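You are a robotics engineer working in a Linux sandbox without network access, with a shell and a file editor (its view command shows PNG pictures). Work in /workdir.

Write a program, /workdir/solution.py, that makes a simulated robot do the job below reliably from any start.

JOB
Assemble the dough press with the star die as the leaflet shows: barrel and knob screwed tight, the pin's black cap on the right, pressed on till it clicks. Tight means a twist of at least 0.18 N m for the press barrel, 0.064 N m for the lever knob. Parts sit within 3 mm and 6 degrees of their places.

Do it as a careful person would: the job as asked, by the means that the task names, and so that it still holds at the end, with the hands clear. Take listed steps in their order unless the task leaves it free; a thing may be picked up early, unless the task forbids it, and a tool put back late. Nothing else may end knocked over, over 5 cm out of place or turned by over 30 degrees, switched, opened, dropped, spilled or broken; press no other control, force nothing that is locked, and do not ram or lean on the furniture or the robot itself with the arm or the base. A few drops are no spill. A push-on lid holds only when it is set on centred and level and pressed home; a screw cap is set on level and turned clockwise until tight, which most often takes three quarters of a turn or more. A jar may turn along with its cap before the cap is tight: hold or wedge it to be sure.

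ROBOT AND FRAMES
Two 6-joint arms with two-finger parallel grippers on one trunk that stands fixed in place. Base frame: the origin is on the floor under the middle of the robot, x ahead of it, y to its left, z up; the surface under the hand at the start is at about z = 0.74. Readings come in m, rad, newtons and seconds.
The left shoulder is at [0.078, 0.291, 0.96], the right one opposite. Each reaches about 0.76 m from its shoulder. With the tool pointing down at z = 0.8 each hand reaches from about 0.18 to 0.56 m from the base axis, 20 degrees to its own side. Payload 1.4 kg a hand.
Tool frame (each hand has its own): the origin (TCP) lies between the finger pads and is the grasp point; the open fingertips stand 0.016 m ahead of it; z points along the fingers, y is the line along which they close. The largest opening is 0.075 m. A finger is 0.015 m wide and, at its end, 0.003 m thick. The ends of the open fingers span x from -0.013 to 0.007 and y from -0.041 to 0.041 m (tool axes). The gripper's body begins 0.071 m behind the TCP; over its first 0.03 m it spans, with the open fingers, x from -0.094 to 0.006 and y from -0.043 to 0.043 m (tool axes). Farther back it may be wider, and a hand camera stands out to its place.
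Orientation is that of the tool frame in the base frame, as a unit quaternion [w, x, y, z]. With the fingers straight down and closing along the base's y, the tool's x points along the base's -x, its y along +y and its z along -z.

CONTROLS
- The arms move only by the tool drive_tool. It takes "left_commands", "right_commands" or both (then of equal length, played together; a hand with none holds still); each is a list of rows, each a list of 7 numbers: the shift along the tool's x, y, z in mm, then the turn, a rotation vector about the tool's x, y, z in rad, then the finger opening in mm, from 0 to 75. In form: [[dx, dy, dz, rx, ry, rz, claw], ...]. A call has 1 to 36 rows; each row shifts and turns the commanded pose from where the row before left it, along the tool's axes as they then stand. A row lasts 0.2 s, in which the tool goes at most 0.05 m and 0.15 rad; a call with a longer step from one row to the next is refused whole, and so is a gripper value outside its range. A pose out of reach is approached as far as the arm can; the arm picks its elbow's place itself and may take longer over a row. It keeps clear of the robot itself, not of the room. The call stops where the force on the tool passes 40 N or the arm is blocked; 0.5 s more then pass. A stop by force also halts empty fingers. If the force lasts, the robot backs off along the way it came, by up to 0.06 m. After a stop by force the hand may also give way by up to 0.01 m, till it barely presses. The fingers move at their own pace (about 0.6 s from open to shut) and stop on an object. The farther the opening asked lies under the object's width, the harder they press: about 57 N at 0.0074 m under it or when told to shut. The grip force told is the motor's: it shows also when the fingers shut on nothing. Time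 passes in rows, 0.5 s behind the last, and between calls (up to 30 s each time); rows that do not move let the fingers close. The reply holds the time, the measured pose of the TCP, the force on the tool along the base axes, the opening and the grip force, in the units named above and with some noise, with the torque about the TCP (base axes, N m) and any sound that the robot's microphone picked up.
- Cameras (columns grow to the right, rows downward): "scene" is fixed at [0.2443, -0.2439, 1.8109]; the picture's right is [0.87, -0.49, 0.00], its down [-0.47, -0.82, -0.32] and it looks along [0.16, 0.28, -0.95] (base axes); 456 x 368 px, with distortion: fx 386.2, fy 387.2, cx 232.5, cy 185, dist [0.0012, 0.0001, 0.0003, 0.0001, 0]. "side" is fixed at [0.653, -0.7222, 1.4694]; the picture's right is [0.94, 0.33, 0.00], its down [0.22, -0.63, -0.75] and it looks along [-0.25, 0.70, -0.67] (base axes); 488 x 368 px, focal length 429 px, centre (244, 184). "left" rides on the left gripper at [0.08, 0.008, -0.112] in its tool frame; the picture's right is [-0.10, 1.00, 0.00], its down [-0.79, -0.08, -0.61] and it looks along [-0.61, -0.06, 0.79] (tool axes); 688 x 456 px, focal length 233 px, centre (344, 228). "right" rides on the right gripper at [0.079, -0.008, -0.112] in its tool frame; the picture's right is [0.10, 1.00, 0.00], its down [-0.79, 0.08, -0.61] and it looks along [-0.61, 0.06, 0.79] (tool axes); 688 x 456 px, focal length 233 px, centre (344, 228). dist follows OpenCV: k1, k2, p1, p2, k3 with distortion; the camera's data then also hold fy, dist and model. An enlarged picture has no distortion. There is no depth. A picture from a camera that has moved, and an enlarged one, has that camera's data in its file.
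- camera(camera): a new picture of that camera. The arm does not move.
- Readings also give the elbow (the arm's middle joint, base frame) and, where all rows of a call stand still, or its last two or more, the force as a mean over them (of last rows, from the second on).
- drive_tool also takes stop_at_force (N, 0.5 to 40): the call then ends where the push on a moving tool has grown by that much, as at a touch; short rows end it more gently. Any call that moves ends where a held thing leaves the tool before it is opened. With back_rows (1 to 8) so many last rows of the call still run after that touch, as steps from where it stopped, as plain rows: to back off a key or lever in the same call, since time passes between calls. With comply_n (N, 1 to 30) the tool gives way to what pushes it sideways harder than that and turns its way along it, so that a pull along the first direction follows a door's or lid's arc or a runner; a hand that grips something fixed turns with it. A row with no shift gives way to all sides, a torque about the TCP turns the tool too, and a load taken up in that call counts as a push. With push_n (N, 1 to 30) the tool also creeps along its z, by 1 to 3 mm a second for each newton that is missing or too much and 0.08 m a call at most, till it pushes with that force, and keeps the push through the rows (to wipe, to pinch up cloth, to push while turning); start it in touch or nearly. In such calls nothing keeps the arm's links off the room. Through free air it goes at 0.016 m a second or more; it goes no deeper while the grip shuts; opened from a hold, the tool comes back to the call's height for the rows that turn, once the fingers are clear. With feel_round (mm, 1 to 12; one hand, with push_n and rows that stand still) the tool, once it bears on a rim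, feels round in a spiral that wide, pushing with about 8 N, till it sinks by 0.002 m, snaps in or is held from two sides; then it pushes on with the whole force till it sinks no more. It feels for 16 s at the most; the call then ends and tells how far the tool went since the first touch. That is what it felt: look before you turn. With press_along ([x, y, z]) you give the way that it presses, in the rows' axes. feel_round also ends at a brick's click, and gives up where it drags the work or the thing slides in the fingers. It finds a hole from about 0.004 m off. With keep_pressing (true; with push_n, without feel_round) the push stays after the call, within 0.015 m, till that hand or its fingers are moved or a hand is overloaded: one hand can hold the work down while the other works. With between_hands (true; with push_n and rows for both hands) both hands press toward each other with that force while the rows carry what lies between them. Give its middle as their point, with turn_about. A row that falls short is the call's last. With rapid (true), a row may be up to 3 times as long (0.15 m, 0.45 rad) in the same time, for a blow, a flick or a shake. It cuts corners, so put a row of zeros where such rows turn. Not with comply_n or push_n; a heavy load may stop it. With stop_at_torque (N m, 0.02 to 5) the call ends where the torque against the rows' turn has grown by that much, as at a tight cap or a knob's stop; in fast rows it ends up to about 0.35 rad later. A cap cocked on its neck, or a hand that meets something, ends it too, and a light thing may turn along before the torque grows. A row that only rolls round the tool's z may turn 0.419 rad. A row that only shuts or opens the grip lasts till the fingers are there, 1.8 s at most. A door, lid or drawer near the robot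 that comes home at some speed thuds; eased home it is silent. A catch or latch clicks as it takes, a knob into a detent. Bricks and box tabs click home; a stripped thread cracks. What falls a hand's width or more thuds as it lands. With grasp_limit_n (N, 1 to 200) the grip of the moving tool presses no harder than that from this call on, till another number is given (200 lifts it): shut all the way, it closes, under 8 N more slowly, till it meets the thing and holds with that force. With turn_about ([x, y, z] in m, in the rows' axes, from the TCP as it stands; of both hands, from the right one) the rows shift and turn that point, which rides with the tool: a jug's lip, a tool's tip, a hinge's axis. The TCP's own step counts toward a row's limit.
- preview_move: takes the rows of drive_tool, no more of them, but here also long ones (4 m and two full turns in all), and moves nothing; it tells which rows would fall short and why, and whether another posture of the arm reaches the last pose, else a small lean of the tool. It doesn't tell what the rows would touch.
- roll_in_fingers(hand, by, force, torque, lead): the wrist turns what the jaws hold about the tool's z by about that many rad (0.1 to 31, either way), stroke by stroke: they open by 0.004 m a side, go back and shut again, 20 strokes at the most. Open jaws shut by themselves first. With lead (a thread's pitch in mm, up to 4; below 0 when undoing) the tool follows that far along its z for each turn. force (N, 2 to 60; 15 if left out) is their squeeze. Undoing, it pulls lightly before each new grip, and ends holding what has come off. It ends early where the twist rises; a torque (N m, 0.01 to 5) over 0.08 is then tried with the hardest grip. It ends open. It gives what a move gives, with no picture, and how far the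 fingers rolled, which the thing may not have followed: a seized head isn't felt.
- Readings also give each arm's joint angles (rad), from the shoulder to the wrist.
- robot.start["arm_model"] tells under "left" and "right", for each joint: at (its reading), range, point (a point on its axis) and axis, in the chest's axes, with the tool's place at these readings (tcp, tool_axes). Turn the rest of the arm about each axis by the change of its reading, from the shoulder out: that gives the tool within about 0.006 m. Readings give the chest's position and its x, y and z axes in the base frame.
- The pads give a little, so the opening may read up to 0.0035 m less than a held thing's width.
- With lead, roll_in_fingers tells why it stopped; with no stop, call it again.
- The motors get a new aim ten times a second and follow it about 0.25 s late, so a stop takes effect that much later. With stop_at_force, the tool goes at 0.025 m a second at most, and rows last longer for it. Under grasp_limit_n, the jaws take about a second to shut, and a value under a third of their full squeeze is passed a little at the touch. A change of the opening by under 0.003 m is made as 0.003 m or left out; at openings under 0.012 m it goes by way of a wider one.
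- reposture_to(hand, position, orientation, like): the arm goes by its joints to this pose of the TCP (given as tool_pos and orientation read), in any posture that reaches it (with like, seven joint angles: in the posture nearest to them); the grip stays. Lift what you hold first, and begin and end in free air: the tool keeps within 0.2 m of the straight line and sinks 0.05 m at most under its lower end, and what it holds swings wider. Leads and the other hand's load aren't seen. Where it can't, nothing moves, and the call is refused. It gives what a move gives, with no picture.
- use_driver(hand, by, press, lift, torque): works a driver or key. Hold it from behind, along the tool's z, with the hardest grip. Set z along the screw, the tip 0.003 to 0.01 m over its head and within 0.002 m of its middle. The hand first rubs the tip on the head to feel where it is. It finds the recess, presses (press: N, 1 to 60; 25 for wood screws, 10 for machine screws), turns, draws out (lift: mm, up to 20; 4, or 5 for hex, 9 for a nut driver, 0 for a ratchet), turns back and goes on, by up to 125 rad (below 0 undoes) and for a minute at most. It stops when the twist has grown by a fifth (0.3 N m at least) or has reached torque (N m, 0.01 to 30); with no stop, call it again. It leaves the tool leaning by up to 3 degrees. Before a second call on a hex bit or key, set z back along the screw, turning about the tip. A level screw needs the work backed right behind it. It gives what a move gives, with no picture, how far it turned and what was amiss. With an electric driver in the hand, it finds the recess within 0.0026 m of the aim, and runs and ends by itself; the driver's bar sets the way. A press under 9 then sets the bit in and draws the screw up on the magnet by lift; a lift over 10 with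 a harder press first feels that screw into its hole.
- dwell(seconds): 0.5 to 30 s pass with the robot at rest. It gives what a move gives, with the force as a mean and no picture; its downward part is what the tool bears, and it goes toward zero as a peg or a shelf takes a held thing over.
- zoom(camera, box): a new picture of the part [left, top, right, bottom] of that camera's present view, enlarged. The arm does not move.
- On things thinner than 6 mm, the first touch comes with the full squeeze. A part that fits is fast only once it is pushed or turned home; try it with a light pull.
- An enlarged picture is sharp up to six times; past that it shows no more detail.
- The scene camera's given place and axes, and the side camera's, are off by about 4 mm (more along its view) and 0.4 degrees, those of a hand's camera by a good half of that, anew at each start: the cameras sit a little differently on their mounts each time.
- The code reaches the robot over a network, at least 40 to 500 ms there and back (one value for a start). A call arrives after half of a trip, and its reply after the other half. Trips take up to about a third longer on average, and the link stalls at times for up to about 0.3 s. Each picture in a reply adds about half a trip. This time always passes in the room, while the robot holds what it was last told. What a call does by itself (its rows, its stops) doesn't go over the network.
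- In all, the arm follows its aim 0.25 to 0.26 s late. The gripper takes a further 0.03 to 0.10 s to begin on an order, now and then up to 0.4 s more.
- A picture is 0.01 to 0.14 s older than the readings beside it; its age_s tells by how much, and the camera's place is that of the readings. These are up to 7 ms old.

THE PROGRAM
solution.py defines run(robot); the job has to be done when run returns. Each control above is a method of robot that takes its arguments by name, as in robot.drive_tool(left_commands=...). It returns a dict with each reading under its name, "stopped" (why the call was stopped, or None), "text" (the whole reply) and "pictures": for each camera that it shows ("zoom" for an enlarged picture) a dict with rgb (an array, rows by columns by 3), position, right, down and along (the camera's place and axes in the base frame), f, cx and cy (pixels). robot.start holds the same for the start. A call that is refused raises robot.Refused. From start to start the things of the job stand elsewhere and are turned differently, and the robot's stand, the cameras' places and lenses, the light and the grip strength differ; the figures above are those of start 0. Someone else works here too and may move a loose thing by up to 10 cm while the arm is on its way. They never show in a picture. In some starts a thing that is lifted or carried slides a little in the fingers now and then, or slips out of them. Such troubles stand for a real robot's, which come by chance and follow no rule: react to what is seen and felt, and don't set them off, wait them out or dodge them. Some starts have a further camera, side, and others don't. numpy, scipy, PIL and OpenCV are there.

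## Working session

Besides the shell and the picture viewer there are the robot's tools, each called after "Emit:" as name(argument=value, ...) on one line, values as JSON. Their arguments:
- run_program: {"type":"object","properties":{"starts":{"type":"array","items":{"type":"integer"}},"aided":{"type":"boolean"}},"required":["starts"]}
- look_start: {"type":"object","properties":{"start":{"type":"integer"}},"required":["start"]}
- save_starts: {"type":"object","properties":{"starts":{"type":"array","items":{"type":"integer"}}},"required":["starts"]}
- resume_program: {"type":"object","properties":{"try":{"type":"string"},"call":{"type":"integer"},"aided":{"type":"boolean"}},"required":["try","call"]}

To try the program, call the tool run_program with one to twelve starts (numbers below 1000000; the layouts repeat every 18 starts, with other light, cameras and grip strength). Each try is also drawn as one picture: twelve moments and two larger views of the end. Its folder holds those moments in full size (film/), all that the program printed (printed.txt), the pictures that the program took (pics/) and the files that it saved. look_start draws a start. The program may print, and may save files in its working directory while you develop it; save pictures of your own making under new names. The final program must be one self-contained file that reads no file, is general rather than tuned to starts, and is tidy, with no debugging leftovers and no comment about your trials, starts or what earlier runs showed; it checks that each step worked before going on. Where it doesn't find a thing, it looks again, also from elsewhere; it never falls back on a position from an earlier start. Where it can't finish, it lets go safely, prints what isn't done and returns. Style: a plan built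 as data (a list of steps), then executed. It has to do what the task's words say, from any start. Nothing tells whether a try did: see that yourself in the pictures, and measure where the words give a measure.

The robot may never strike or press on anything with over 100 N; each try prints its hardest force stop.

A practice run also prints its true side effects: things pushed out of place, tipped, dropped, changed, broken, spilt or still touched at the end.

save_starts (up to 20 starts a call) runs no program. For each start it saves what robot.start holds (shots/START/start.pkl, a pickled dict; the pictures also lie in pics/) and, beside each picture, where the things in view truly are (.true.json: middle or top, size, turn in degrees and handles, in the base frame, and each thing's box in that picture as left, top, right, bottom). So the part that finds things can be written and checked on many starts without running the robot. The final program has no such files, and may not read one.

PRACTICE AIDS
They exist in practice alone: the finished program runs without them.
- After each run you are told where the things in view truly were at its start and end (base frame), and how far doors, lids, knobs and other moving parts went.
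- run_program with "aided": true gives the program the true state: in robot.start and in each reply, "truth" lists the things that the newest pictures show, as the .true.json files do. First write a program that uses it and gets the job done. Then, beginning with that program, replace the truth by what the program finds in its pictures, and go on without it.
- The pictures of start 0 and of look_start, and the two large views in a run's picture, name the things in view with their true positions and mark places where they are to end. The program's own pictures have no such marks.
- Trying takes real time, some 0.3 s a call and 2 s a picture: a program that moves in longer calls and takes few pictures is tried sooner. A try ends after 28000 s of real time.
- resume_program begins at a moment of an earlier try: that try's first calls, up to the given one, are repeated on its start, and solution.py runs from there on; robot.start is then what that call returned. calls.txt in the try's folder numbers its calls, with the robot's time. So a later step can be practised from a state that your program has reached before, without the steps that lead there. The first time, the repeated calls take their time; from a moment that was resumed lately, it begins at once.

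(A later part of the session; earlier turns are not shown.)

View /workdir/view/a.png

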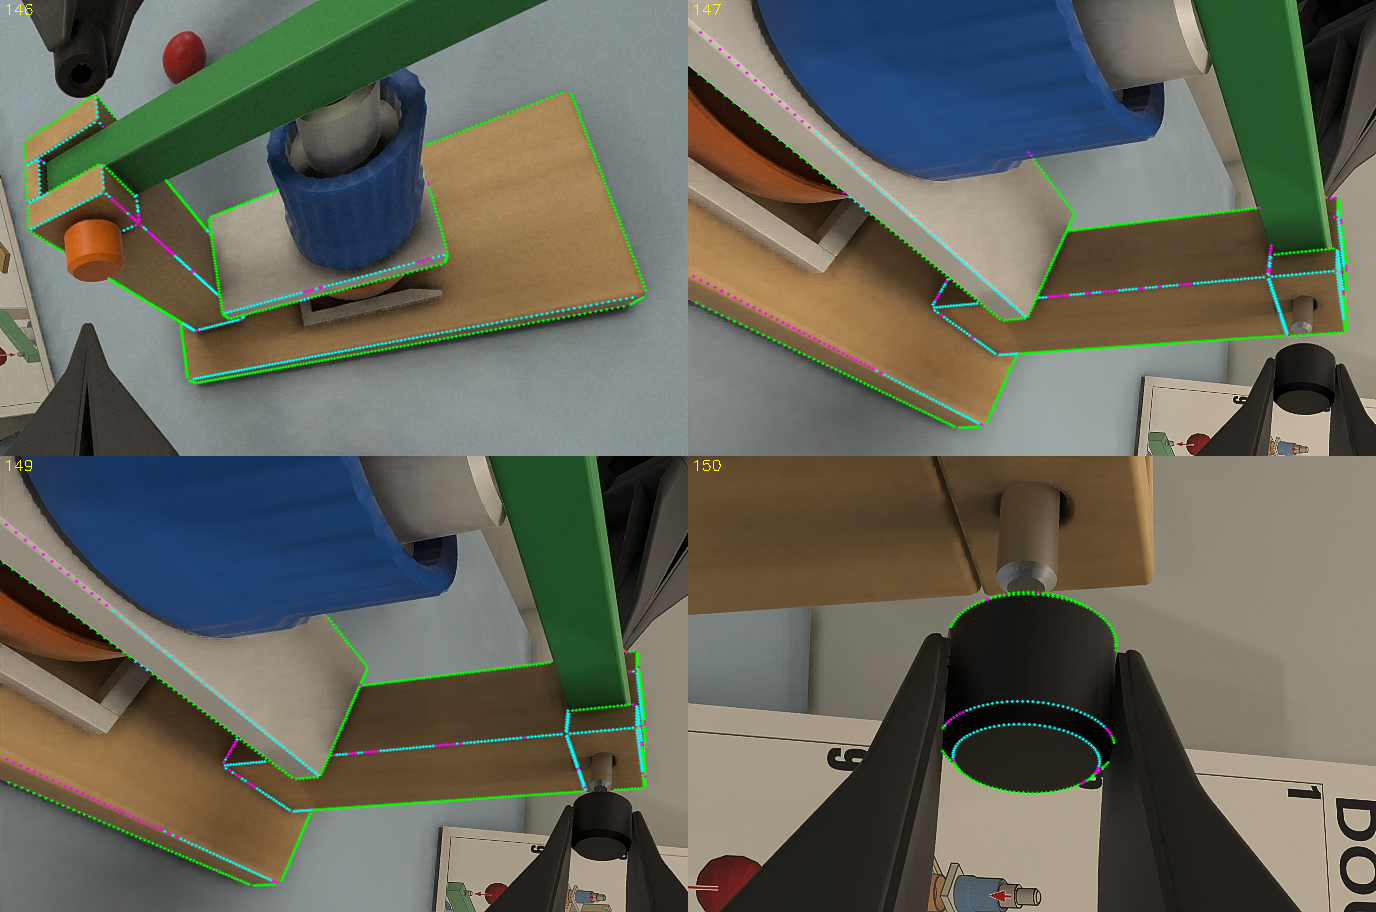

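View /workdir/runs/030_start5/film/10_630s.png

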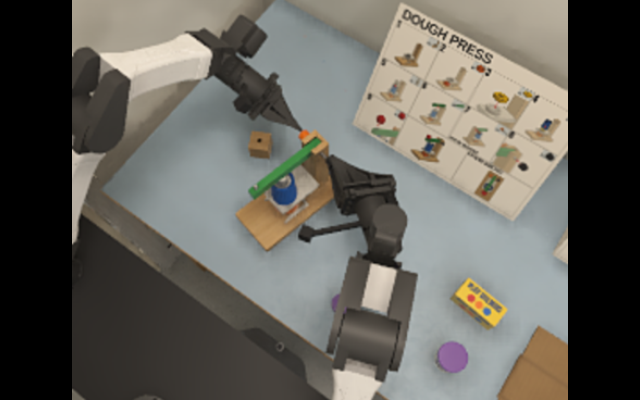

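```bash
cd /workdir; cat src/h_survey.py
```

```text
# ---------------------------------------------------------------- finding things

GRID = np.stack(np.meshgrid(np.arange(150.0, 901, 5), np.arange(-480.0, 481, 5), [TABLE_Z], indexing="ij"), -1)[:, :, 0]


def on_grid(values, places):
    """The values of the grid's cells at some places, or 0 beyond it."""
    cells = ((places[..., :2] - GRID[0, 0, :2])[..., ::-1] / 5).astype(np.float32)
    found = cv2.remap(values.astype(np.float32), cells.reshape(len(cells), -1, 2), None, cv2.INTER_LINEAR)
    return found.reshape(places.shape[:-1])


def telltale(name):
    """The shape by whose paint a thing is sought."""
    return SHAPES[name][-1 if name == "pin" else 0]


def disc(radius):
    return cv2.getStructuringElement(cv2.MORPH_ELLIPSE, (2 * radius + 1,) * 2)


class Backdrop:
    """The boards that lean back behind the work: for each y of the grid, the x at which they meet the table."""

    def __init__(self):
        self.foot = np.full(GRID.shape[1], GRID[-1, 0, 0])

    def beyond(self, points):
        return points[..., 0] - np.interp(points[..., 1], GRID[0, :, 1], self.foot)

    def gaps(self, balls):
        return np.minimum(0.82 * (0.7 * (balls[:, 2] - TABLE_Z) - self.beyond(balls)) - balls[:, 3], ROOMY)


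class Scan:
    """A whole view from one camera, in which things are sought."""

    def __init__(self, cell, arm=None):
        self.cell, self.arm = cell, arm
        self.view = cell.look(arm) if arm else cell.picture("scene")
        self.features = self.view.features(cv2.GaussianBlur(self.view.rgb, (0, 0), 0.6))
        self.open = np.ones(self.features.shape[:2], np.uint8)
        for hider in (other for other in cell.arms.values() if other is not arm):
            balls = hider.balls(hider.joints, load=hider.load)[0]
            depths = (balls[:, :3] - self.view.eye) @ self.view.at[:3, 2]
            for pixel, radius, depth in zip(self.view.pixels(balls[:, :3]), balls[:, 3], depths):
                if depth > 60:
                    cv2.circle(self.open, tuple(pixel.astype(int).tolist()), int(self.view.f[0] * (radius + 10) / depth), 0, -1)
        if arm:
            self.open[self.covered([Body(hand_shapes(arm.gap), arm.tool)], 4)] = 0
        self.bare, self.within = self.table_top()

    def covered(self, bodies, margin, paints=PAINTS):
        """The pixels that those shapes of some bodies cover which have one of these paints."""
        mask = np.zeros_like(self.open)
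        for body, shape in ((body, shape) for body in bodies for shape in body.shapes if shape.paint in paints):
            points = carry(body.at, shape.balls()[:, :3] if isinstance(shape, Turned) else shape.corners)
            cv2.fillConvexPoly(mask, cv2.convexHull(self.view.pixels(points).clip(-3000, 3000).round().astype(np.int32)), 1)
        return cv2.dilate(mask, disc(margin)) > 0

    def like(self, paint):
        return likeness(self.features, PAINT_VALUES[PAINT_INDEX[paint]], 0.55).astype(np.float32)

    def from_above(self, image):
        return cv2.remap(image.astype(np.float32), self.view.pixels(GRID).astype(np.float32), None, cv2.INTER_LINEAR) > 0.5

    def table_top(self):
        """The cells of the grid that show bare table, and those that lie within its edges."""
        red, blue, light = np.moveaxis(self.features, -1, 0)
        bare = self.from_above((blue - red > -0.14) & (np.maximum(np.abs(red), np.abs(blue)) < 0.22) & (light > -0.7) & (self.open > 0))
        count, labels, stats, _ = cv2.connectedComponentsWithStats(cv2.erode(bare.astype(np.uint8), disc(3)))
        points = np.argwhere((labels > 0) & (stats[labels, cv2.CC_STAT_AREA] > 300))[:, ::-1]
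        within = np.zeros(bare.shape, np.uint8)
        if len(points):
            cv2.fillConvexPoly(within, cv2.convexHull(points.astype(np.int32)), 1)
        return bare, cv2.dilate(within, disc(2)) > 0

    def map_backdrop(self):
        shown = self.from_above(self.open * ~self.covered(self.cell.bodies(), 2))
        pale = self.from_above(self.like("white")) & ~self.bare & shown & (GRID[..., 0] > 560) & (GRID[..., 1] < 300)
        board = cv2.morphologyEx(cv2.morphologyEx(pale.astype(np.uint8), cv2.MORPH_OPEN, disc(1)), cv2.MORPH_CLOSE, disc(2))
        count, labels, stats, _ = cv2.connectedComponentsWithStats(board)
        board = (stats[labels, cv2.CC_STAT_AREA] > 500) & (labels > 0)
        foot = np.where(board, GRID[..., 0], GRID[-1, 0, 0]).min(0)
        self.cell.backdrop.foot = minimum_filter1d(median_filter(foot, 15), 17) - 3

    def map_clutter(self):
        """Takes whatever else stands on the table for a prism as high as the parts are."""
        cell = self.cell
        shown = self.from_above(self.open * ~self.covered(cell.bodies(), 3))
        occupied = shown & self.within & ~self.bare & (cell.backdrop.beyond(GRID) < -10)
        count, labels = cv2.connectedComponents(cv2.morphologyEx(occupied.astype(np.uint8), cv2.MORPH_OPEN, disc(3)))
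        outlines = [GRID[cv2.dilate((labels == label).astype(np.uint8), disc(2)) > 0] for label in range(1, count)]
        cell.clutter = [Body([Convex("white", np.r_[points, points + 66 * EZ])], np.eye(4))
                        for points in (points[ConvexHull(points[:, :2]).vertices] for points in outlines)]
        edged = np.pad(self.within.astype(np.uint8), 1)
        cell.inland = np.maximum(cell.inland, 5 * cv2.distanceTransform(edged, cv2.DIST_L2, 5)[1:-1, 1:-1])

    def patches(self, name, like):
        """The pixels in the middle of the likeliest patches of a thing's paint."""
        size = np.ptp(telltale(name).corners, axis=0)[:2].prod() ** 0.5
        blur = max(0.3 * size * self.view.f[0] / (self.view.eye[2] - TABLE_Z), 1.0)
        heap = cv2.GaussianBlur(like, (0, 0), blur) - 0.7 * cv2.GaussianBlur(like, (0, 0), 2.5 * blur)
        peaks = np.argwhere((heap == cv2.dilate(heap, disc(int(2 * blur)))) & (heap > max(0.06, 0.3 * heap.max())))
        return peaks[np.argsort(-heap[tuple(peaks.T)])[:4], ::-1]

    def match(self, body, paint, like, others):
        """Slides a body over the table to where its paint best covers a patch; returns how well, and the pose."""
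        pixels = self.view.pixels(body.corners())
        middle, step = (pixels.min(0) + pixels.max(0)) / 2, max(np.ptp(pixels, axis=0).max() / 30, 0.7)
        grid = middle + step * np.stack(np.meshgrid(*[np.arange(-32, 33)] * 2), -1)
        _, number, paints = self.view.cast([body] + others, grid[14:-14, 14:-14].reshape(-1, 2))
        mask = ((number >= 0) & (number < len(body.shapes)) & (paints == PAINT_INDEX[paint])).reshape(37, 37).astype(np.float32)
        patch = cv2.remap(like, grid.astype(np.float32), None, cv2.INTER_LINEAR)
        merits = cv2.matchTemplate(patch, 1.8 * mask - 0.8 * cv2.dilate(mask, disc(3)), cv2.TM_CCORR) / max(mask.sum(), 20)
        best = np.array(np.unravel_index(merits.argmax(), merits.shape))[::-1] - 14
        a, b = self.view.at_height([middle, middle + step * best], body.corners()[:, 2].mean())
        return merits.max(), shift(*b - a) @ body.at

    def support(self, pixel, height):
        """The pose of the spot, on the table or on the stand's base, under a point that is seen at some height."""
        x, y, _ = place = self.view.at_height(pixel, TABLE_Z + BASE_TOP + height)
        if self.cell.knows("stand") and (np.abs(carry(invert(self.cell.stand), place)[:2]) < BASE_HALF).all():
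            return on_table(x, y) @ shift(z=BASE_TOP)
        return on_table(*self.view.at_height(pixel, TABLE_Z + height)[:2])

    def guesses(self, name):
        """Poses that a thing may have, the likeliest first."""
        cell, paint = self.cell, telltale(name).paint
        others = cell.bodies([name] + ([] if cell.knows("stand") else ["stand", *cell.mounted]))
        alike = [other for other, value in PAINTS.items() if likeness(np.array(value), PAINT_VALUES[PAINT_INDEX[paint]]) > 0.2]
        like = self.like(paint) * self.open * ~self.covered(others, 1, alike)
        places = self.view.at_height(np.stack(np.meshgrid(*map(np.arange, self.view.size)), -1), TABLE_Z + 15)
        like *= on_grid((self.within | (cell.inland > 0)).astype(np.float32), places) * (cell.backdrop.beyond(places) < 5)
        pixels, found = self.patches(name, like), []
        if name == "block" and "pin" in cell.loose:
            pixels = np.r_[pixels, [self.view.pixels(carry(cell.loose["pin"], (0, 0, 17)))]]
        for pixel, rest in itertools.product(pixels, RESTS[name]):
            middle = carry(rest, telltale(name).corners.mean(0))
            spot = self.support(pixel, middle[2])
            yaws = [0] if is_round(name, rest) else np.arange(0, 90 if name == "block" else 360, 15) * DEG
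            tried = [self.match(showing(name, spot @ turn(EZ, yaw) @ shift(*-middle[:2]) @ rest), paint, like, others) for yaw in yaws]
            merits = np.array([merit for merit, _ in tried])
            found += [tried[i] for i in np.flatnonzero(merits == maximum_filter1d(merits, 7, mode="wrap"))]
        least = max([0.2] + [0.6 * merit for merit, _ in found])
        return [at for merit, at in sorted(found, key=lambda pair: -pair[0])[:10] if merit > least]

    def locate(self, name):
        """The pose of a thing, made out in enlarged views of its likeliest places, or None."""
        cell, best, view = self.cell, None, None
        riders = cell.mounted if name == "stand" else {}
        for at in self.guesses(name):
            body = showing(name, at)
            if view is None or not view.inside(view.pixels(body.corners())).all():
                view = cell.look(self.arm, [body], 30) if self.arm else cell.picture("scene", self.view, around([body], 30), 5.0)
            others = cell.hiding([name, *riders]) + [Body(SHAPES[rider], at @ seat) for rider, seat in riders.items()]
            fit = Fit([view], body, on_its_support(body, 4.0, 6.0), others)
            if fit.good and fit.merit > 0.42 and (best is None or fit.merit > best.merit):
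                best = fit
        return best and best.at

    def is_gone(self, name):
        body = showing(name, self.cell.loose[name])
        if not self.view.inside(self.view.pixels(body.corners().mean(0))) or not self.open[self.covered([body], 0)].all():
            return False
        cover, shown = self.view.cover(body, self.cell.bodies([name]))
        return shown > 0.6 and cover < 0.2

    def update(self):
        """Seeks whatever is unknown or has left its place."""
        cell = self.cell
        for name in [name for name in cell.loose if self.is_gone(name)]:
            del cell.loose[name]
        for name in RESTS:
            at = None if cell.knows(name) or (cell.lost_stand and name != "stand") else self.locate(name)
            if at is not None and name == "stand":
                cell.calibration.set_stand(at, 5.0 if self.arm or cell.calibration.learned else 1.0)
                cell.lost_stand = False
            elif at is not None:
                cell.loose[name] = at


def tuck(cell, arm):
    """Folds an arm out of the scene camera's sight of the table."""
    side = SIDES[arm.hand]
    goal = shift(112, 180 * side, 1010) @ down(-66 * DEG * side)
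    if np.linalg.norm(arm.tool[:3, 3] - goal[:3, 3]) > 30:
        cell.travel(arm, goal)


def viewpoints(cell, arm, target, distances=(110, 150, 200)):
    """Free tool poses from which a hand's camera sees a place, and their postures."""
    heading = np.arctan2(target[1] - 300 * SIDES[arm.hand], target[0] - 60)
    tools = np.array([shift(*target) @ down(heading + yaw * DEG, pitch * DEG, lean * DEG) @ shift(20, 0, -distance)
                      for yaw, pitch, lean, distance in itertools.product(range(-45, 46, 15), range(0, 51, 10), (-20, 0, 20), distances)])
    joints = arm.joints_for(tools)
    tools = tools[(joint_room(joints) > 0.15) & (np.abs(np.nan_to_num(joints[:, 5])) < 1.3)]
    if len(tools):
        tools = tools[np.minimum(*cell.clearance(arm, arm.joints_for(tools), alone=True)) > 24]
    return tools, arm.joints_for(tools)


LOOKOUTS = [(380, 60), (400, 260), (560, 130)]


def survey(cell, wanted):
    """Finds everything with the scene camera; the hands' cameras go on to seek those wanted things that it misses."""
    empty = [arm for arm in cell.arms.values() if not arm.part]
    for arm in empty:
        tuck(cell, arm)
    scan = Scan(cell)
    if not cell.inland.any():
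        scan.map_backdrop()
    scan.update()
    if len(empty) == 2 and cell.knows("stand"):
        scan.map_backdrop()
        scan.map_clutter()
    for (x, y), arm in itertools.product(LOOKOUTS, empty):
        if all(map(cell.knows, wanted)):
            return
        tools, joints = viewpoints(cell, arm, (x, y * SIDES[arm.hand], TABLE_Z + 90), (170, 220))
        high = tools[:, 2, 3] > TABLE_Z + POST_TOP + 40
        if high.any():
            cell.travel(arm, tools[high][np.argmax(joint_room(joints[high]) + cell.random.normal(0, 0.1, high.sum()))])
            Scan(cell, arm).update()
            tuck(cell, arm)
    missing = [name for name in wanted if not cell.knows(name)]
    if missing:
        raise Trouble("not found: " + ", ".join(missing))
```

```bash
cd /workdir; cat src/k_stand.py
```

```text
# ---------------------------------------------------------------- measuring the hands, and setting the stand right

def calibrate(cell):
    """Each hand looks at the stand from three postures that differ widely."""
    for arm in cell.arms.values():
        tools, joints = viewpoints(cell, arm, carry(cell.stand, (0, 10, 70)))
        if not len(tools):
            continue
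        tuck(cell, cell.other(arm))
        taken = [np.median(joints, 0) + 0.1 * cell.troubles * cell.random.normal(size=6)]
        for choose in (np.argmin, np.argmax, np.argmax):
            index = choose(cdist(joints, taken).min(1))
            taken.append(joints[index])
            cell.travel(arm, tools[index])
            cell.see_stand(arm)


STAND_LIFT, STAND_WEIGHT, STAND_MIDDLE = 14.0, 3.5, np.array([0, 28, 45])


def placing(at):
    return np.array([at[0, 3], at[1, 3], yaw_of(at)])


def awkwardness(places):
    """How ill a place of the stand (x, y, yaw) suits the left hand with the pin and the right one with the post."""
    x, y, yaw = np.moveaxis(places, -1, 0)
    return ((x - 470) / 65) ** 2 + ((y - 45) / 100) ** 2 + (wrap(yaw + 105 * DEG) / (18 * DEG)) ** 2


def discomfort(cell, places):
    """The awkwardness of some places of the stand, with more where it crowds tall things or has them before its front."""
    cost = awkwardness(places)
    for name, weight in (("pin", 2.0), ("barrel", 0.8), ("piston", 0.5)):
        if name in cell.loose:
            middle = Body(SHAPES[name], cell.loose[name]).corners().mean(0)
            x, y = np.moveaxis(middle[:2] - places[..., :2], -1, 0)
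            cos, sin = np.cos(places[..., 2]), np.sin(places[..., 2])
            for spot, radius in (((0, -160), 110), ((0, 60), 150)):
                cost = cost + 3 * weight * np.maximum(1 - np.hypot(cos * x + sin * y - spot[0], cos * y - sin * x - spot[1]) / radius, 0)
    return cost


def footprint_gaps(places, points):
    """The free space between the stand's base at some places and the nearest of some points."""
    x, y = np.moveaxis(points[:, :2] - places[..., None, :2], -1, 0)
    cos, sin = np.cos(places[..., 2:]), np.sin(places[..., 2:])
    across, along = np.abs(cos * x + sin * y) - BASE_HALF[0], np.abs(cos * y - sin * x) - BASE_HALF[1]
    return (np.hypot(np.maximum(across, 0), np.maximum(along, 0)) + np.minimum(np.maximum(across, along), 0)).min(-1)


def ground_plan(body):
    return np.unique((body.balls()[:, :2] / 8).round(), axis=0) * 8


def works_with_stand_at(cell, place, plan):
    now = cell.calibration.state[42:].copy()
    cell.calibration.state[42:] = place
    works = bool(plan())
    cell.calibration.state[42:] = now
    return works


def is_cut_off(cell, name, place):
    """Whether a loose part can be taken now, but not with the stand at another place."""
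    def can_take():
        return pick_stances(cell, name).marks.max() > 0.3

    return can_take() and not works_with_stand_at(cell, place, can_take)


def stand_routes(cell, plan):
    """Ways to shift the stand just above the table, the best first, each with the loose parts that are in its way.

    Given a planning function, they end only where that finds a way.
    """
    start = placing(cell.stand)
    plans = {name: ground_plan(Body(SHAPES[name], at)) for name, at in cell.loose.items() if name != "pin" or at[2, 2] < 0.9}
    movable = {name: points for name, points in plans.items() if name in SEATS}
    rim = GRID[(cell.inland > 0) & (cell.inland <= 5)][::4]
    fixed = np.concatenate([points for name, points in plans.items() if name not in SEATS] + [rim[:, :2]]
                           + [ground_plan(body) for body in cell.clutter] + [np.c_[cell.backdrop.foot, GRID[0, :, 1]][::3]])
    fixed = fixed[np.linalg.norm(fixed - start[:2], axis=1) < 420]

    def costs(paths):
        def short(points):
            gaps = footprint_gaps(paths, points)
            least = min(footprint_gaps(start, points) - 1, 12)
            return np.maximum(np.maximum(least - gaps.min(1), 24 - gaps[:, -1]), 0)

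        blocking = {name: short(points) > 0 for name, points in movable.items()}
        length = np.linalg.norm(np.diff(paths, axis=1) * [1, 1, 100], axis=2).sum(1)
        return discomfort(cell, paths[:, -1]) + 0.4 * short(fixed) + sum(blocking.values()) + 0.002 * length, blocking

    goals = np.array(list(itertools.product(range(430, 521, 10), range(-50, 121, 10), np.arange(-113, -92, 4) * DEG)))
    goals = goals[np.argsort(costs(goals[:, None])[0])]
    goals = itertools.islice((goal for goal in goals[:600:13] if works_with_stand_at(cell, goal, plan)), 4) if plan else goals[:60:3]
    routes = []
    for goal in goals:
        turned = wrap(goal[2] - start[2])
        for angle in [turned, turned - 2 * np.pi * np.sign(turned)] if abs(turned) > 2.2 else [turned]:
            paths = swerving_paths(cell, start, np.r_[goal[:2], start[2] + angle])
            cost, blocking = costs(paths)
            best = cost.argmin()
            routes.append((cost[best], paths[best], [name for name in blocking if blocking[name][best]]))
    return sorted(routes, key=lambda route: route[0])


def swerving_paths(cell, start, goal, count=120):
    """Random paths between two places of the stand: a shift, a shift with the turn, and another shift."""
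    knots = start + np.sort(cell.random.random((count, 2, 1)), 1) * (goal - start)
    knots += cell.random.normal(0, 45, (count, 1, 3)) + cell.random.normal(0, 15, (count, 2, 3))
    knots[0], knots[..., 2] = (start, goal), (start[2], goal[2])
    corners = np.broadcast_arrays(start, knots[:, 0], knots[:, 1], goal)
    pieces = [np.linspace(a, b, steps + 1, axis=1)[:, 1:] for a, b, steps in zip(corners, corners[1:], (4, 14, 4))]
    return np.concatenate([corners[0][:, None]] + pieces, 1)


def first_leg(cell, path):
    """The arm, the hold and the piece of a path with which the fewest and easiest carries of the stand begin."""
    handling = HANDLING["stand"]
    tools = np.array([on_table(*place) for place in path])[None] @ handling.holds[:, None]
    marks = np.concatenate([rate_stances(cell, arm, tools, handling.lift * EZ, handling.wide, ["stand"], len(path))
                            for arm in cell.arms.values()])
    dislike, effort, leg = np.tile(handling.dislike, 2), np.zeros(len(path)), None
    for first in range(len(path) - 2, -1, -1):
        worst = np.minimum.accumulate(marks[:, first:], 1)[:, 1:]
        efforts = np.where(worst > 0.4, 2 - worst + dislike[:, None] + effort[first + 1:], np.inf)
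        effort[first], leg = efforts.min(), np.unravel_index(efforts.argmin(), efforts.shape)
    if np.isinf(effort[0]):
        return None
    arm, hold = divmod(leg[0], len(handling.holds))
    return list(cell.arms.values())[arm], hold, path[:leg[1] + 2]


def carry_stand(cell, arm, hold, path):
    handling = HANDLING["stand"]
    relative = handling.holds[hold]
    arm.claw = arm.opening = handling.wide
    approach(cell, arm, shift(z=handling.lift) @ cell.stand @ relative)
    at = close_on(cell, arm, "stand", relative, lambda: cell.see_stand(arm))
    take_on(arm, "stand", hold, at, relative)
    grip = invert(at) @ arm.tool @ shift(y=-(invert(at @ relative) @ arm.tool)[1, 3])
    lifted = arm.joints_for(np.array([shift(z=STAND_LIFT) @ on_table(*place) @ grip for place in path]))
    landed = arm.joints_for(on_table(*path[-1]) @ grip)
    postures = np.r_[eased(arm.hand, np.r_[[arm.joints], lifted[:1]], 5), eased(arm.hand, lifted, 11),
                     eased(arm.hand, np.r_[lifted[-1:], [landed]], 4)]
    bearing = np.array([arm.strain(joints, STAND_WEIGHT * EZ, carry(invert(grip), STAND_MIDDLE)) for joints in postures])
    bearing[[0, 1, -2, -1]] *= [[0.3], [0.7], [0.5], [0]]
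    stopped = cell.drive({arm: arm.lead(postures)[0][1:] + bearing})
    now = arm.tool @ invert(grip)
    cell.calibration.set_stand(on_table(*placing(now)), 6.0)
    arm.exit = arm.tool[:3, 3] + handling.lift * EZ
    let_go(cell, arm, handling.wide)
    if stopped:
        raise Trouble(f"the {arm.hand} arm was stopped: {stopped}")
    cell.see_stand(arm)


def place_stand(cell, plan=None, bearable=1.0):
    """Turns and shifts the stand to where both hands can work on it, and where a planning function finds a way."""
    for _ in range(10):
        find(cell, "stand")
        now = discomfort(cell, placing(cell.stand)) if not plan or plan() else np.inf
        routes = stand_routes(cell, plan) if now > bearable else []
        if not routes or now < min(discomfort(cell, routes[0][1][-1]) + 0.5, routes[0][0] + 1):
            return
        if any(arm.part for arm in cell.arms.values()):
            empty_hands(cell)
            continue
        legs = ((first_leg(cell, path), path, blocking) for _, path, blocking in routes[:8])
        leg, path, blocking = next((found for found in legs if found[0]), (None, None, None))
        if leg is None:
            raise Trouble("no way to carry the stand")
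        blocking += [name for name in SEATS if name in cell.loose and is_cut_off(cell, name, path[-1])]
        if blocking:
            clear_away(cell, blocking[0], [Body(SHAPES["stand"][:1], on_table(*place)) for place in path[::2]])
        else:
            carry_stand(cell, *leg)
    raise Trouble("the stand does not get to a good place")


def clear_away(cell, name, spaces):
    cell.reserved = spaces
    try:
        set_aside(cell, name)
    finally:
        cell.reserved = []


def make_room(cell, plan):
    """Moves whatever keeps a planning function from finding a way: a held part, a loose one or the stand."""
    empty_hands(cell)
    if plan():
        return
    for name, at in [(name, at) for name, at in cell.loose.items() if name in SEATS]:
        cell.loose[name] = shift(z=-1000) @ at
        helps = plan()
        cell.loose[name] = at
        if helps:
            clear_away(cell, name, [Body([Turned("white", [(0, 0), (70, 0), (70, 60), (0, 60)])], on_table(*at[:2, 3]))])
            return
    place_stand(cell, plan)
```

```bash
cd /workdir; cat src/e_vision.py
```

```text
# ---------------------------------------------------------------- pictures

# Each paint as log(red / green), log(blue / green) and log brightness, all relative to the table top.
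PAINTS = {"table": (0.0, 0.0, 0.0), "wood": (0.36, -0.5, -0.25), "white": (0.15, -0.11, 0.15),
          "rust": (0.78, -0.68, -0.8), "orange": (0.78, -0.9, -0.35), "yellow": (0.3, -1.4, -0.3),
          "green": (-0.55, -0.52, -0.8), "red": (1.22, -0.1, -0.75), "blue": (-0.55, 0.5, -0.65),
          "purple": (0.47, 0.55, -0.4), "black": (0.1, -0.05, -1.45), "steel": (0.15, -0.1, -0.3),
          "hand": (0.1, -0.05, -1.1)}
PAINT_INDEX = {name: i for i, name in enumerate(PAINTS)}
PAINT_VALUES = np.array(list(PAINTS.values()))
GREY = np.array([0.13, -0.09])


def colour_features(rgb):
    log = np.log(rgb + 8.0)
    return np.stack([log[..., 0] - log[..., 1], log[..., 2] - log[..., 1], log.mean(-1)], -1)


def likeness(features, paint, palest=0.35):
    """From 0 to 1: how well colours (relative to the table) agree with paints, which gloss pales and shade darkens."""
    tint, wanted = features[..., :2] - GREY, paint[..., :2] - GREY
    square = (wanted ** 2).sum(-1)
    share = np.clip((tint * wanted).sum(-1) / np.maximum(square, 1e-6), palest, 1.5)
    off = ((tint - share[..., None] * wanted) ** 2).sum(-1) / (0.09 + 0.15 * share * np.sqrt(square)) ** 2
    light = features[..., 2] - np.clip(features[..., 2], paint[..., 2] - 1.0, np.maximum(paint[..., 2] + 0.45, -0.45))
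    return np.exp(-0.5 * (off + (light / 0.3) ** 2))


class View:
    """A picture with its pinhole camera; at is the camera's pose (x right, y down, z along)."""

    def __init__(self, picture, table=None):
        self.rgb = picture["rgb"].astype(np.float32)
        axes = np.array([picture["right"], picture["down"], picture["along"]]).T
        self.at = pose(Rotation.from_matrix(axes).as_matrix(), 1000 * np.array(picture["position"]))
        self.f = np.array([picture["f"], picture.get("fy", picture["f"])])
        self.centre = np.array([picture["cx"], picture["cy"]]) - 0.5
        self.size = np.array(self.rgb.shape[1::-1])
        self.table = self.table_colour() if table is None else table

    def table_colour(self):
        pixels = self.pixels(list(itertools.product(range(240, 500, 8), range(-400, 400, 8), [TABLE_Z])))
        features = colour_features(self.sample(pixels[None, self.inside(pixels)])[0])
        features = features[features[:, 2] > np.percentile(features[:, 2], 80) - 0.5]
        blueness = features[:, 1] - features[:, 0]
        return np.median(features[blueness > np.percentile(blueness, 30)], 0)

    @property
    def eye(self):
        return self.at[:3, 3]

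    def pixels(self, points):
        p = carry(invert(self.at), points)
        return self.centre + self.f * p[..., :2] / np.maximum(p[..., 2:], 1.0)

    def rays(self, pixels):
        p = (np.asarray(pixels, float) - self.centre) / self.f
        return unit(np.concatenate([p, np.ones_like(p[..., :1])], -1)) @ self.at[:3, :3].T

    def at_height(self, pixels, z):
        rays = self.rays(pixels)
        return self.eye + rays * ((z - self.eye[2]) / np.minimum(rays[..., 2:], -1e-3))

    def inside(self, pixels, border=3):
        return ((pixels > border) & (pixels < self.size - 1 - border)).all(-1)

    def sample(self, pixels):
        return cv2.remap(self.rgb, pixels.astype(np.float32), None, cv2.INTER_LINEAR, borderMode=cv2.BORDER_REPLICATE)

    def features(self, rgb):
        return colour_features(rgb) - self.table

    def cast(self, bodies, pixels):
        """For each pixel the distance to the nearest of the bodies' shapes, that shape's number and its paint."""
        rays = self.rays(pixels)
        depth, number, paint = np.full(len(rays), np.inf), np.full(len(rays), -1), np.zeros(len(rays), int)
        numbers = itertools.count()
        for body in bodies:
            eye, local = carry(invert(body.at), self.eye), rays @ body.at[:3, :3]
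            for shape, index in zip(body.shapes, numbers):
                middle = shape.corners.mean(0)
                room = ((middle - eye) ** 2).sum() - ((shape.corners - middle) ** 2).sum(1).max()
                near = np.flatnonzero(local @ (middle - eye) > (np.sqrt(room) if room > 0 else -np.inf))
                if len(near):
                    t = shape.hit(eye, local[near])
                    first = near[t < depth[near]]
                    depth[first], number[first], paint[first] = t[t < depth[near]], index, PAINT_INDEX[shape.paint]
        return depth, number, paint

    def cover(self, body, others):
        """How well the picture has a body's colours where it should show, and the share of it that should."""
        pixels = self.pixels(body.corners())
        low, high = np.clip(pixels.min(0), -self.size, 2 * self.size), np.clip(pixels.max(0), -self.size, 2 * self.size)
        grid = np.stack(np.meshgrid(*np.linspace(low, high, 44).T), -1).reshape(-1, 2)
        whole = (self.cast([body], grid)[1] >= 0).sum()
        _, number, paint = self.cast([body] + others, grid)
        shown = (number >= 0) & (number < len(body.shapes)) & self.inside(grid)
        if shown.sum() < 5:
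            return 0.0, 0.0
        paint = paint[shown]
        likes = likeness(self.features(self.sample(grid[None, shown])[0]), PAINT_VALUES[paint])
        return float(np.average(likes, weights=(np.bincount(paint)[paint] + 3.0) ** -0.8)), shown.sum() / whole


class Outline:
    """The edges of a body that a view should show, and how strongly the picture has them at offsets beside."""

    def __init__(self, view, body, others, reach, spacing=4.0):
        eye = carry(invert(body.at), view.eye)
        step = max(spacing * np.linalg.norm(body.corners().mean(0) - view.eye) / view.f[0], 0.6)
        points, tangents, owners = map(np.concatenate, zip(*[(p, t, np.full(len(p), i)) for i, shape in enumerate(body.shapes)
                                                             for p, t in shape.edges(eye, step)]))
        world = carry(body.at, points)
        pixels = view.pixels(world)
        normals = unit(view.pixels(carry(body.at, points + 0.1 * tangents)) - pixels)[:, ::-1] * [1, -1]
        keep = view.inside(pixels) & ((world - view.eye) @ view.at[:3, 2] > 20)
        points, world, pixels, normals, owners = points[keep], world[keep], pixels[keep], normals[keep], owners[keep]
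        depth, number, paint = (found.reshape(3, -1) for found in
                                view.cast([body] + others, np.concatenate([pixels + k * normals for k in (-2.5, 0, 2.5)])))
        ahead, own = np.linalg.norm(world - view.eye, axis=1) - depth, number == owners
        convex, smooth = np.array([(isinstance(shape, Convex), shape.smooth) for shape in body.shapes])[owners].T
        keep = ((ahead[1] < 1.0) | (own[1] & convex)) & ((ahead < 6) | own).all(0) & own.any(0) & ~(smooth & own.all(0))
        self.view, self.reach = view, reach
        self.points, self.pixels, self.normals = points[keep], pixels[keep], normals[keep]
        self.paints = paint[[0, 2]][:, keep]
        self.worth = np.where(self.paints[0] == self.paints[1], 0.3, 1.0)
        self.scores, self.offsets = self.search() if keep.any() else np.zeros((2, 0, 2 * reach + 1))

    def search(self):
        steps = np.arange(-self.reach - 3, self.reach + 4)
        line = self.pixels[:, None] + steps[:, None] * self.normals[:, None]
        tangents = self.normals[:, None, ::-1] * [1, -1]
        rgb = np.mean([self.view.sample(line + k * tangents) for k in (-2, -1, 0, 1, 2)], 0)
        slope = np.linalg.norm(rgb[:, 2:] - rgb[:, :-2], axis=2)
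        before, peak, after = slope[:, 1:-3], slope[:, 2:-2], slope[:, 3:-1]
        offsets = steps[3:-3] + np.clip(0.5 * (after - before) / np.maximum(2 * peak - before - after, 1e-3), -0.5, 0.5)
        features = self.view.features(0.5 * (rgb[:, 1:] + rgb[:, :-1]))
        a, b = features[:, :-5], features[:, 5:]
        paint_a, paint_b = PAINT_VALUES[self.paints][:, :, None]
        fits = [np.where((index == 0)[:, None], np.maximum(likeness(f, p), 0.7 * (1 - likeness(f, other))), likeness(f, p, 0.2))
                for index, f, p, other in ((self.paints[0], a, paint_a, paint_b), (self.paints[1], b, paint_b, paint_a))]
        wanted = paint_b - paint_a
        wanted[..., 2] *= np.where(np.linalg.norm(wanted[..., :2], axis=-1) < 0.45, 0.2, 0.0)
        change = ((b - a) * [1, 1, 0.3] * unit(wanted)).sum(2) / (0.05 + 0.15 * np.linalg.norm(wanted, axis=-1))
        contrast = np.where((self.worth < 1)[:, None], np.abs(b - a)[..., 2] / 0.08, change)
        scores = (0.25 + 0.75 * np.sqrt(fits[0] * fits[1])) * np.clip(contrast, 0, 1) * peak / (peak + 5)
        scores *= peak / np.maximum(cv2.dilate(peak, np.ones((1, 7))), 1e-3)
        return scores * (peak >= before) * (peak > after) * self.view.inside(line[:, 3:-3], 1), offsets

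    def moved(self, at):
        """How far the edges lie from where they were sought if the body is at this pose."""
        return ((self.view.pixels(carry(at, self.points)) - self.pixels) * self.normals).sum(1)

    def rates(self, at, modes):
        base = self.moved(at)
        return np.stack([(self.moved(at @ step_pose(0.01 * mode)) - base) * 100 for mode in modes], 1)

    def nearest(self, moved, width):
        gaps = self.offsets - moved[:, None]
        merit = self.scores * np.exp(-0.5 * (gaps / width) ** 2)
        best = np.arange(len(gaps)), merit.argmax(1)
        return gaps[best], merit[best]


def freedom(shifts, turns, frame=None):
    """Ways a body may be off, one row for each: shifts (mm) and turns (degrees) about a frame given in the body's."""
    frame = np.eye(4) if frame is None else frame
    sizes = np.r_[np.broadcast_to(shifts, 3), np.broadcast_to(turns, 3) * DEG]
    return np.array([1000 * step_between(np.eye(4), frame @ step_pose(0.001 * row) @ invert(frame))
                     for row in np.diag(sizes) if row.any()])


def on_its_support(body, shifts, turns):
    """The freedom of a body that stays on the level surface under it."""
    return freedom((shifts, shifts, 0), (0, 0, turns), invert(body.at) @ shift(*body.corners().mean(0)))


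def around(bodies, margin):
    corners = np.concatenate([body.corners() for body in bodies])
    return np.concatenate([corners + step for step in margin * np.r_[np.eye(3), -np.eye(3)]])


class Fit:
    """The pose at which a body's edges best meet those in some views."""

    def __init__(self, views, body, modes, others=(), search=True):
        self.views, self.shapes, self.modes, self.others = views, body.shapes, modes, list(others)
        self.guess, self.amounts, self.support, self.count = body.at, np.zeros(len(modes)), 0.0, 0
        self.covariance = np.eye(len(modes))
        if search:
            self.search()
        for reach, widths in ((8, (4, 3, 2, 2)), (5, (2, 1.5, 1.2, 1, 1))):
            self.refine(reach, widths)
        self.cover, self.shown = views[0].cover(Body(self.shapes, self.at), self.others)
        self.merit = self.support * self.cover ** 0.5
        self.good = self.support > 0.42 and self.count > 15 and self.cover > (0.4 if self.support < 0.7 else 0.25)

    @property
    def at(self):
        return self.guess @ step_pose(self.amounts @ self.modes)

    @property
    def remaining(self):
        return self.modes.T @ self.covariance @ self.modes

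    def outlines(self, reach, spacing=4.0):
        found = [Outline(view, Body(self.shapes, self.at), self.others, reach, spacing) for view in self.views]
        return [o for o in found if len(o.points) > 3]

    def search(self):
        """Tries many poses within the body's freedom, in rounds that close in on the best."""
        rng = np.random.default_rng(0)
        for spread in (1.0, 0.4):
            outlines = self.outlines(36, 6.0)
            if not outlines:
                return
            rates = np.concatenate([o.rates(self.at, self.modes) for o in outlines])
            scores = np.concatenate([o.scores * o.worth[:, None] for o in outlines]).astype(np.float32)
            scores = np.pad(scores, ((0, 0), (12, 12)))
            tries, typical = np.zeros((1, len(self.modes))), np.sqrt((rates ** 2).sum(1).mean())
            for size in spread * np.array([1.0, 0.4, 0.15]):
                blur = float(np.clip(0.2 * size * typical, 1.2, 4.0))
                soft = cv2.GaussianBlur(scores, (0, 1), blur) * blur * 2.5
                tries = np.r_[tries, tries[rng.integers(len(tries), size=1500)] + size * rng.normal(size=(1500, len(self.modes)))]
                columns = np.clip(np.rint(tries @ rates.T).astype(int) + 48, 0, 96)
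                merit = np.minimum(soft, 0.8)[np.arange(len(soft)), columns].mean(1)
                tries = tries[np.argsort(0.004 * ((tries + self.amounts) ** 2).sum(1) - merit)[:12]]
            self.amounts = self.amounts + tries[0]

    def refine(self, reach, widths):
        outlines = self.outlines(reach)
        if not outlines:
            self.support = 0.0
            return
        rates = np.concatenate([o.rates(self.at, self.modes) for o in outlines])
        worth = np.concatenate([o.worth for o in outlines])
        for width in widths:
            gaps, merit = map(np.concatenate, zip(*[o.nearest(o.moved(self.at), width) for o in outlines]))
            weights = merit * worth / (1.5 * width) ** 2
            self.covariance = np.linalg.inv(rates.T @ (rates * weights[:, None]) + np.eye(len(self.modes)))
            self.amounts = self.amounts + self.covariance @ (rates.T @ (weights * gaps) - self.amounts)
        self.support, self.count = float(np.average(np.minimum(merit / 0.4, 1), weights=worth)), len(worth)
```

```bash
cd /workdir; for s in 0 7; do echo == $s; grep -E "STEP|slide |wiggle|enter |bottom |PRINT trouble|advance_pin" runs/030_start$s/log.txt | sed -E 's/ +/ /g; s/\[ /[/g; s/-> None//; s/-> \[.*//' | cut -c1-90; done
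```

```text
== 0
[0 0s] STEP 0 find the stand and the parts cpu 0
[22 7s] STEP 1 measure the hands against the stand cpu 2
[35 47s] STEP 2 set the stand where both hands reach it cpu 4
[36 47s] STEP 3 slide the dish under the shelf cpu 4
[69 102s] slide left 2.00  off [0. 1.6 1.3]
[69 102s] bottom left 1.50 -> -0.16 
[87 132s] PRINT done: slide the dish under the shelf
[87 132s] STEP 4 lay the star die on the neck cpu 9
[104 161s] slide left  off [-0. -0.1 3.8]
[105 163s] slide left  off [1.3 -0.8 3.4]
[109 168s] slide left  off [1.5 0.1 3.5]
[110 169s] slide left  off [1.3 0.2 3.3]
[114 175s] slide left  off [0.2 0. 3.4]
[115 176s] slide left  off [0.2 -0.1 3.2]
[119 182s] slide left  off [0.2 1. 3.9]
[120 183s] slide left  off [0.9 0.9 3.9]
[124 189s] slide left  off [-0. 0.3 2.9]
[124 189s] enter left 6 6 
[125 190s] slide left 2.00  off [-0.5 -0.2 5.1]
[126 192s] slide left 2.00  off [-0.1 -0.4 5. ]
[126 192s] bottom left -> 2.00 
[131 196s] STEP 5 set the barrel on the neck cpu 12
[180 278s] slide left  off [-0.6 -1.6 -4.3]
[180 278s] enter left 12.20 7.00 
[181 280s] slide left 2.00  off [0.2 -0.4 1.3]
[181 280s] bottom left -> -1.69 
[186 284s] STEP 6 screw the barrel tight cpu 18
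[266 439s] STEP 7 put the piston in the barrel cpu 21
[278 455s] PRINT trouble with 'put the piston in the barrel': the piston is not seen in th
[283 463s] STEP 7 put the piston in the barrel cpu 22
[293 477s] slide right  off [0.9 -0.2 -0.7]
[293 477s] enter right 51 8 
[294 481s] slide right 3.00  off [-0.9 0.6 3.1]
[294 481s] bottom right -> 0.11 
[299 486s] STEP 8 lay the lever in the slot cpu 22
[330 534s] slide left  off [-2.2 74.1 5.2]
[331 536s] slide left  off [0.4 72.7 2.1]
[331 536s] enter left 25 9 
[332 538s] slide left 3  off [-2.6 72.3 -2.3]
[335 540s] slide left  off [-0.1 72.6 2.4]
[336 542s] slide left  off [-0.1 71.2 0.1]
[337 544s] slide left  off [0.5 71. 0.1]
[342 548s] STEP 9 push the pin in from the left cpu 24
[375 601s] slide left  off [1.1 -1.3 0.9]
[378 604s] slide left  off [0.4 -0.3 0.3]
[381 608s] slide left  off [-1.1 -1. 0.2]
[384 611s] slide left  off [0.5 -0.5 -0.4]
[387 614s] slide left  off [-0.8 -0.3 0.9]
[390 617s] slide left  off [0.7 -0.6 1.2]
[392 617s] advance_pin left -> 2.21 
[400 626s] STEP 10 press the cap on from the right till it clicks cpu 27
[429 674s] slide right  off [0.3 -0.9 0.6]
[429 674s] enter right 14.20 6 
[430 676s] slide right 2.00  off [0.2 0.6 4.1]
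[431 678s] slide right 2.00  off [-0.1 0.6 3.9]
[431 678s] bottom right -> 0.85 
[440 691s] STEP 11 set the knob on the stud cpu 29
[478 748s] slide left  off [1.4 -0.4 2.7]
[479 749s] slide left  off [1.9 0.5 0.3]
[479 749s] enter left 6.70 4 
[480 751s] slide left 2.00  off [1.4 0.7 6. ]
[480 751s] bottom left -> 2.97 
[491 768s] STEP 12 screw the knob tight cpu 33
[730 1204s] STEP 13 centre the lever cpu 40
[750 1228s] STEP 14 push the pin's head home cpu 41
[753 1231s] STEP 15 see that the dish is still at its stop cpu 42
[756 1236s] STEP 16 take the hands clear cpu 42
== 7
[0 0s] STEP 0 find the stand and the parts cpu 0
[27 6s] STEP 1 measure the hands against the stand cpu 3
[40 39s] STEP 2 set the stand where both hands reach it cpu 4
[55 66s] STEP 3 slide the dish under the shelf cpu 8
[74 89s] slide left 2.00  off [-0.5 0.8 2.7]
[75 90s] slide left 2.00  off [0.2 1.6 2.7]
[75 90s] bottom left 1.50 -> 1.20 
[90 110s] PRINT done: slide the dish under the shelf
[90 110s] STEP 4 lay the star die on the neck cpu 10
[106 131s] slide left  off [-0.2 2. 4.3]
[107 132s] slide left  off [0.4 1.6 4. ]
[111 137s] slide left  off [0.6 1.6 4. ]
[112 138s] slide left  off [0.5 1.3 3.7]
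[116 143s] slide left  off [0. 0.8 3.7]
[117 144s] slide left  off [0.2 0.5 3.7]
[121 148s] slide left  off [1.8 1.8 4.9]
[122 150s] slide left  off [1.5 1.6 4.7]
[126 154s] slide left  off [0.2 1.2 2.3]
[126 154s] enter left 6 6 
[127 156s] slide left 2.00  off [0.6 0.3 5. ]
[127 156s] bottom left -> 1.98 
[132 160s] STEP 5 set the barrel on the neck cpu 13
[149 180s] slide left  off [-0.1 -1.5 -2.1]
[149 180s] enter left 12.20 7.00 
[150 182s] slide left 2.00  off [-0.3 0.2 1.6]
[150 182s] bottom left -> -1.38 
[155 186s] STEP 6 screw the barrel tight cpu 15
[229 317s] STEP 7 put the piston in the barrel cpu 18
[250 346s] slide left  off [1.6 -0.9 -2.8]
[250 346s] enter left 51 8 
[251 350s] slide left 3.00  off [1.4 0.3 2.5]
[251 350s] bottom left -> -0.52 
[256 359s] PRINT trouble with 'put the piston in the barrel': the stand is not where it wa
[282 398s] STEP 7 put the piston in the barrel cpu 23
[285 402s] STEP 8 lay the lever in the slot cpu 24
[327 464s] slide left  off [-2. 72.6 -2.6]
[327 464s] enter left 25 9 
[328 465s] slide left 3  off [-0.1 71.7 -1.9]
[331 467s] slide left  off [-1.1 71.9 1.4]
[332 469s] slide left  off [-1.9 71.5 -0.9]
[333 471s] slide left  off [0.3 71. -0.6]
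[338 474s] STEP 9 push the pin in from the left cpu 28
[364 513s] slide left  off [-3.2 0.2 1.9]
[367 516s] slide left  off [-4.8 2.4 10.3]
[368 520s] wiggle left  off [-0.3 -0.8 0.9]
[371 522s] slide left  off [-1.1 0.4 -0.1]
[374 525s] slide left  off [-1.1 -0.1 -0.5]
[377 528s] slide left  off [-0.6 -0.2 -0.4]
[380 530s] slide left  off [-0.6 -0.2 0.6]
[382 530s] advance_pin left -> 3.50 
[390 538s] STEP 10 press the cap on from the right till it clicks cpu 31
[414 569s] slide right  off [0. -0.6 0.6]
[414 569s] enter right 14.20 6 
[415 571s] slide right 2.00  off [-0. 0.9 2.5]
[415 571s] bottom right -> -0.53 
[424 583s] STEP 11 set the knob on the stud cpu 32
[449 617s] slide left  off [0.8 1.1 1.5]
[449 617s] enter left 6.70 4 
[450 619s] slide left 2.00  off [-0.5 1.3 6. ]
[451 621s] slide left 2.00  off [-0.8 1.2 5.8]
[451 621s] bottom left -> 2.84 
[462 636s] STEP 12 screw the knob tight cpu 36
[697 1034s] STEP 13 centre the lever cpu 43
[716 1054s] STEP 14 push the pin's head home cpu 44
[719 1057s] STEP 15 see that the dish is still at its stop cpu 45
[732 1076s] STEP 16 take the hands clear cpu 46
```

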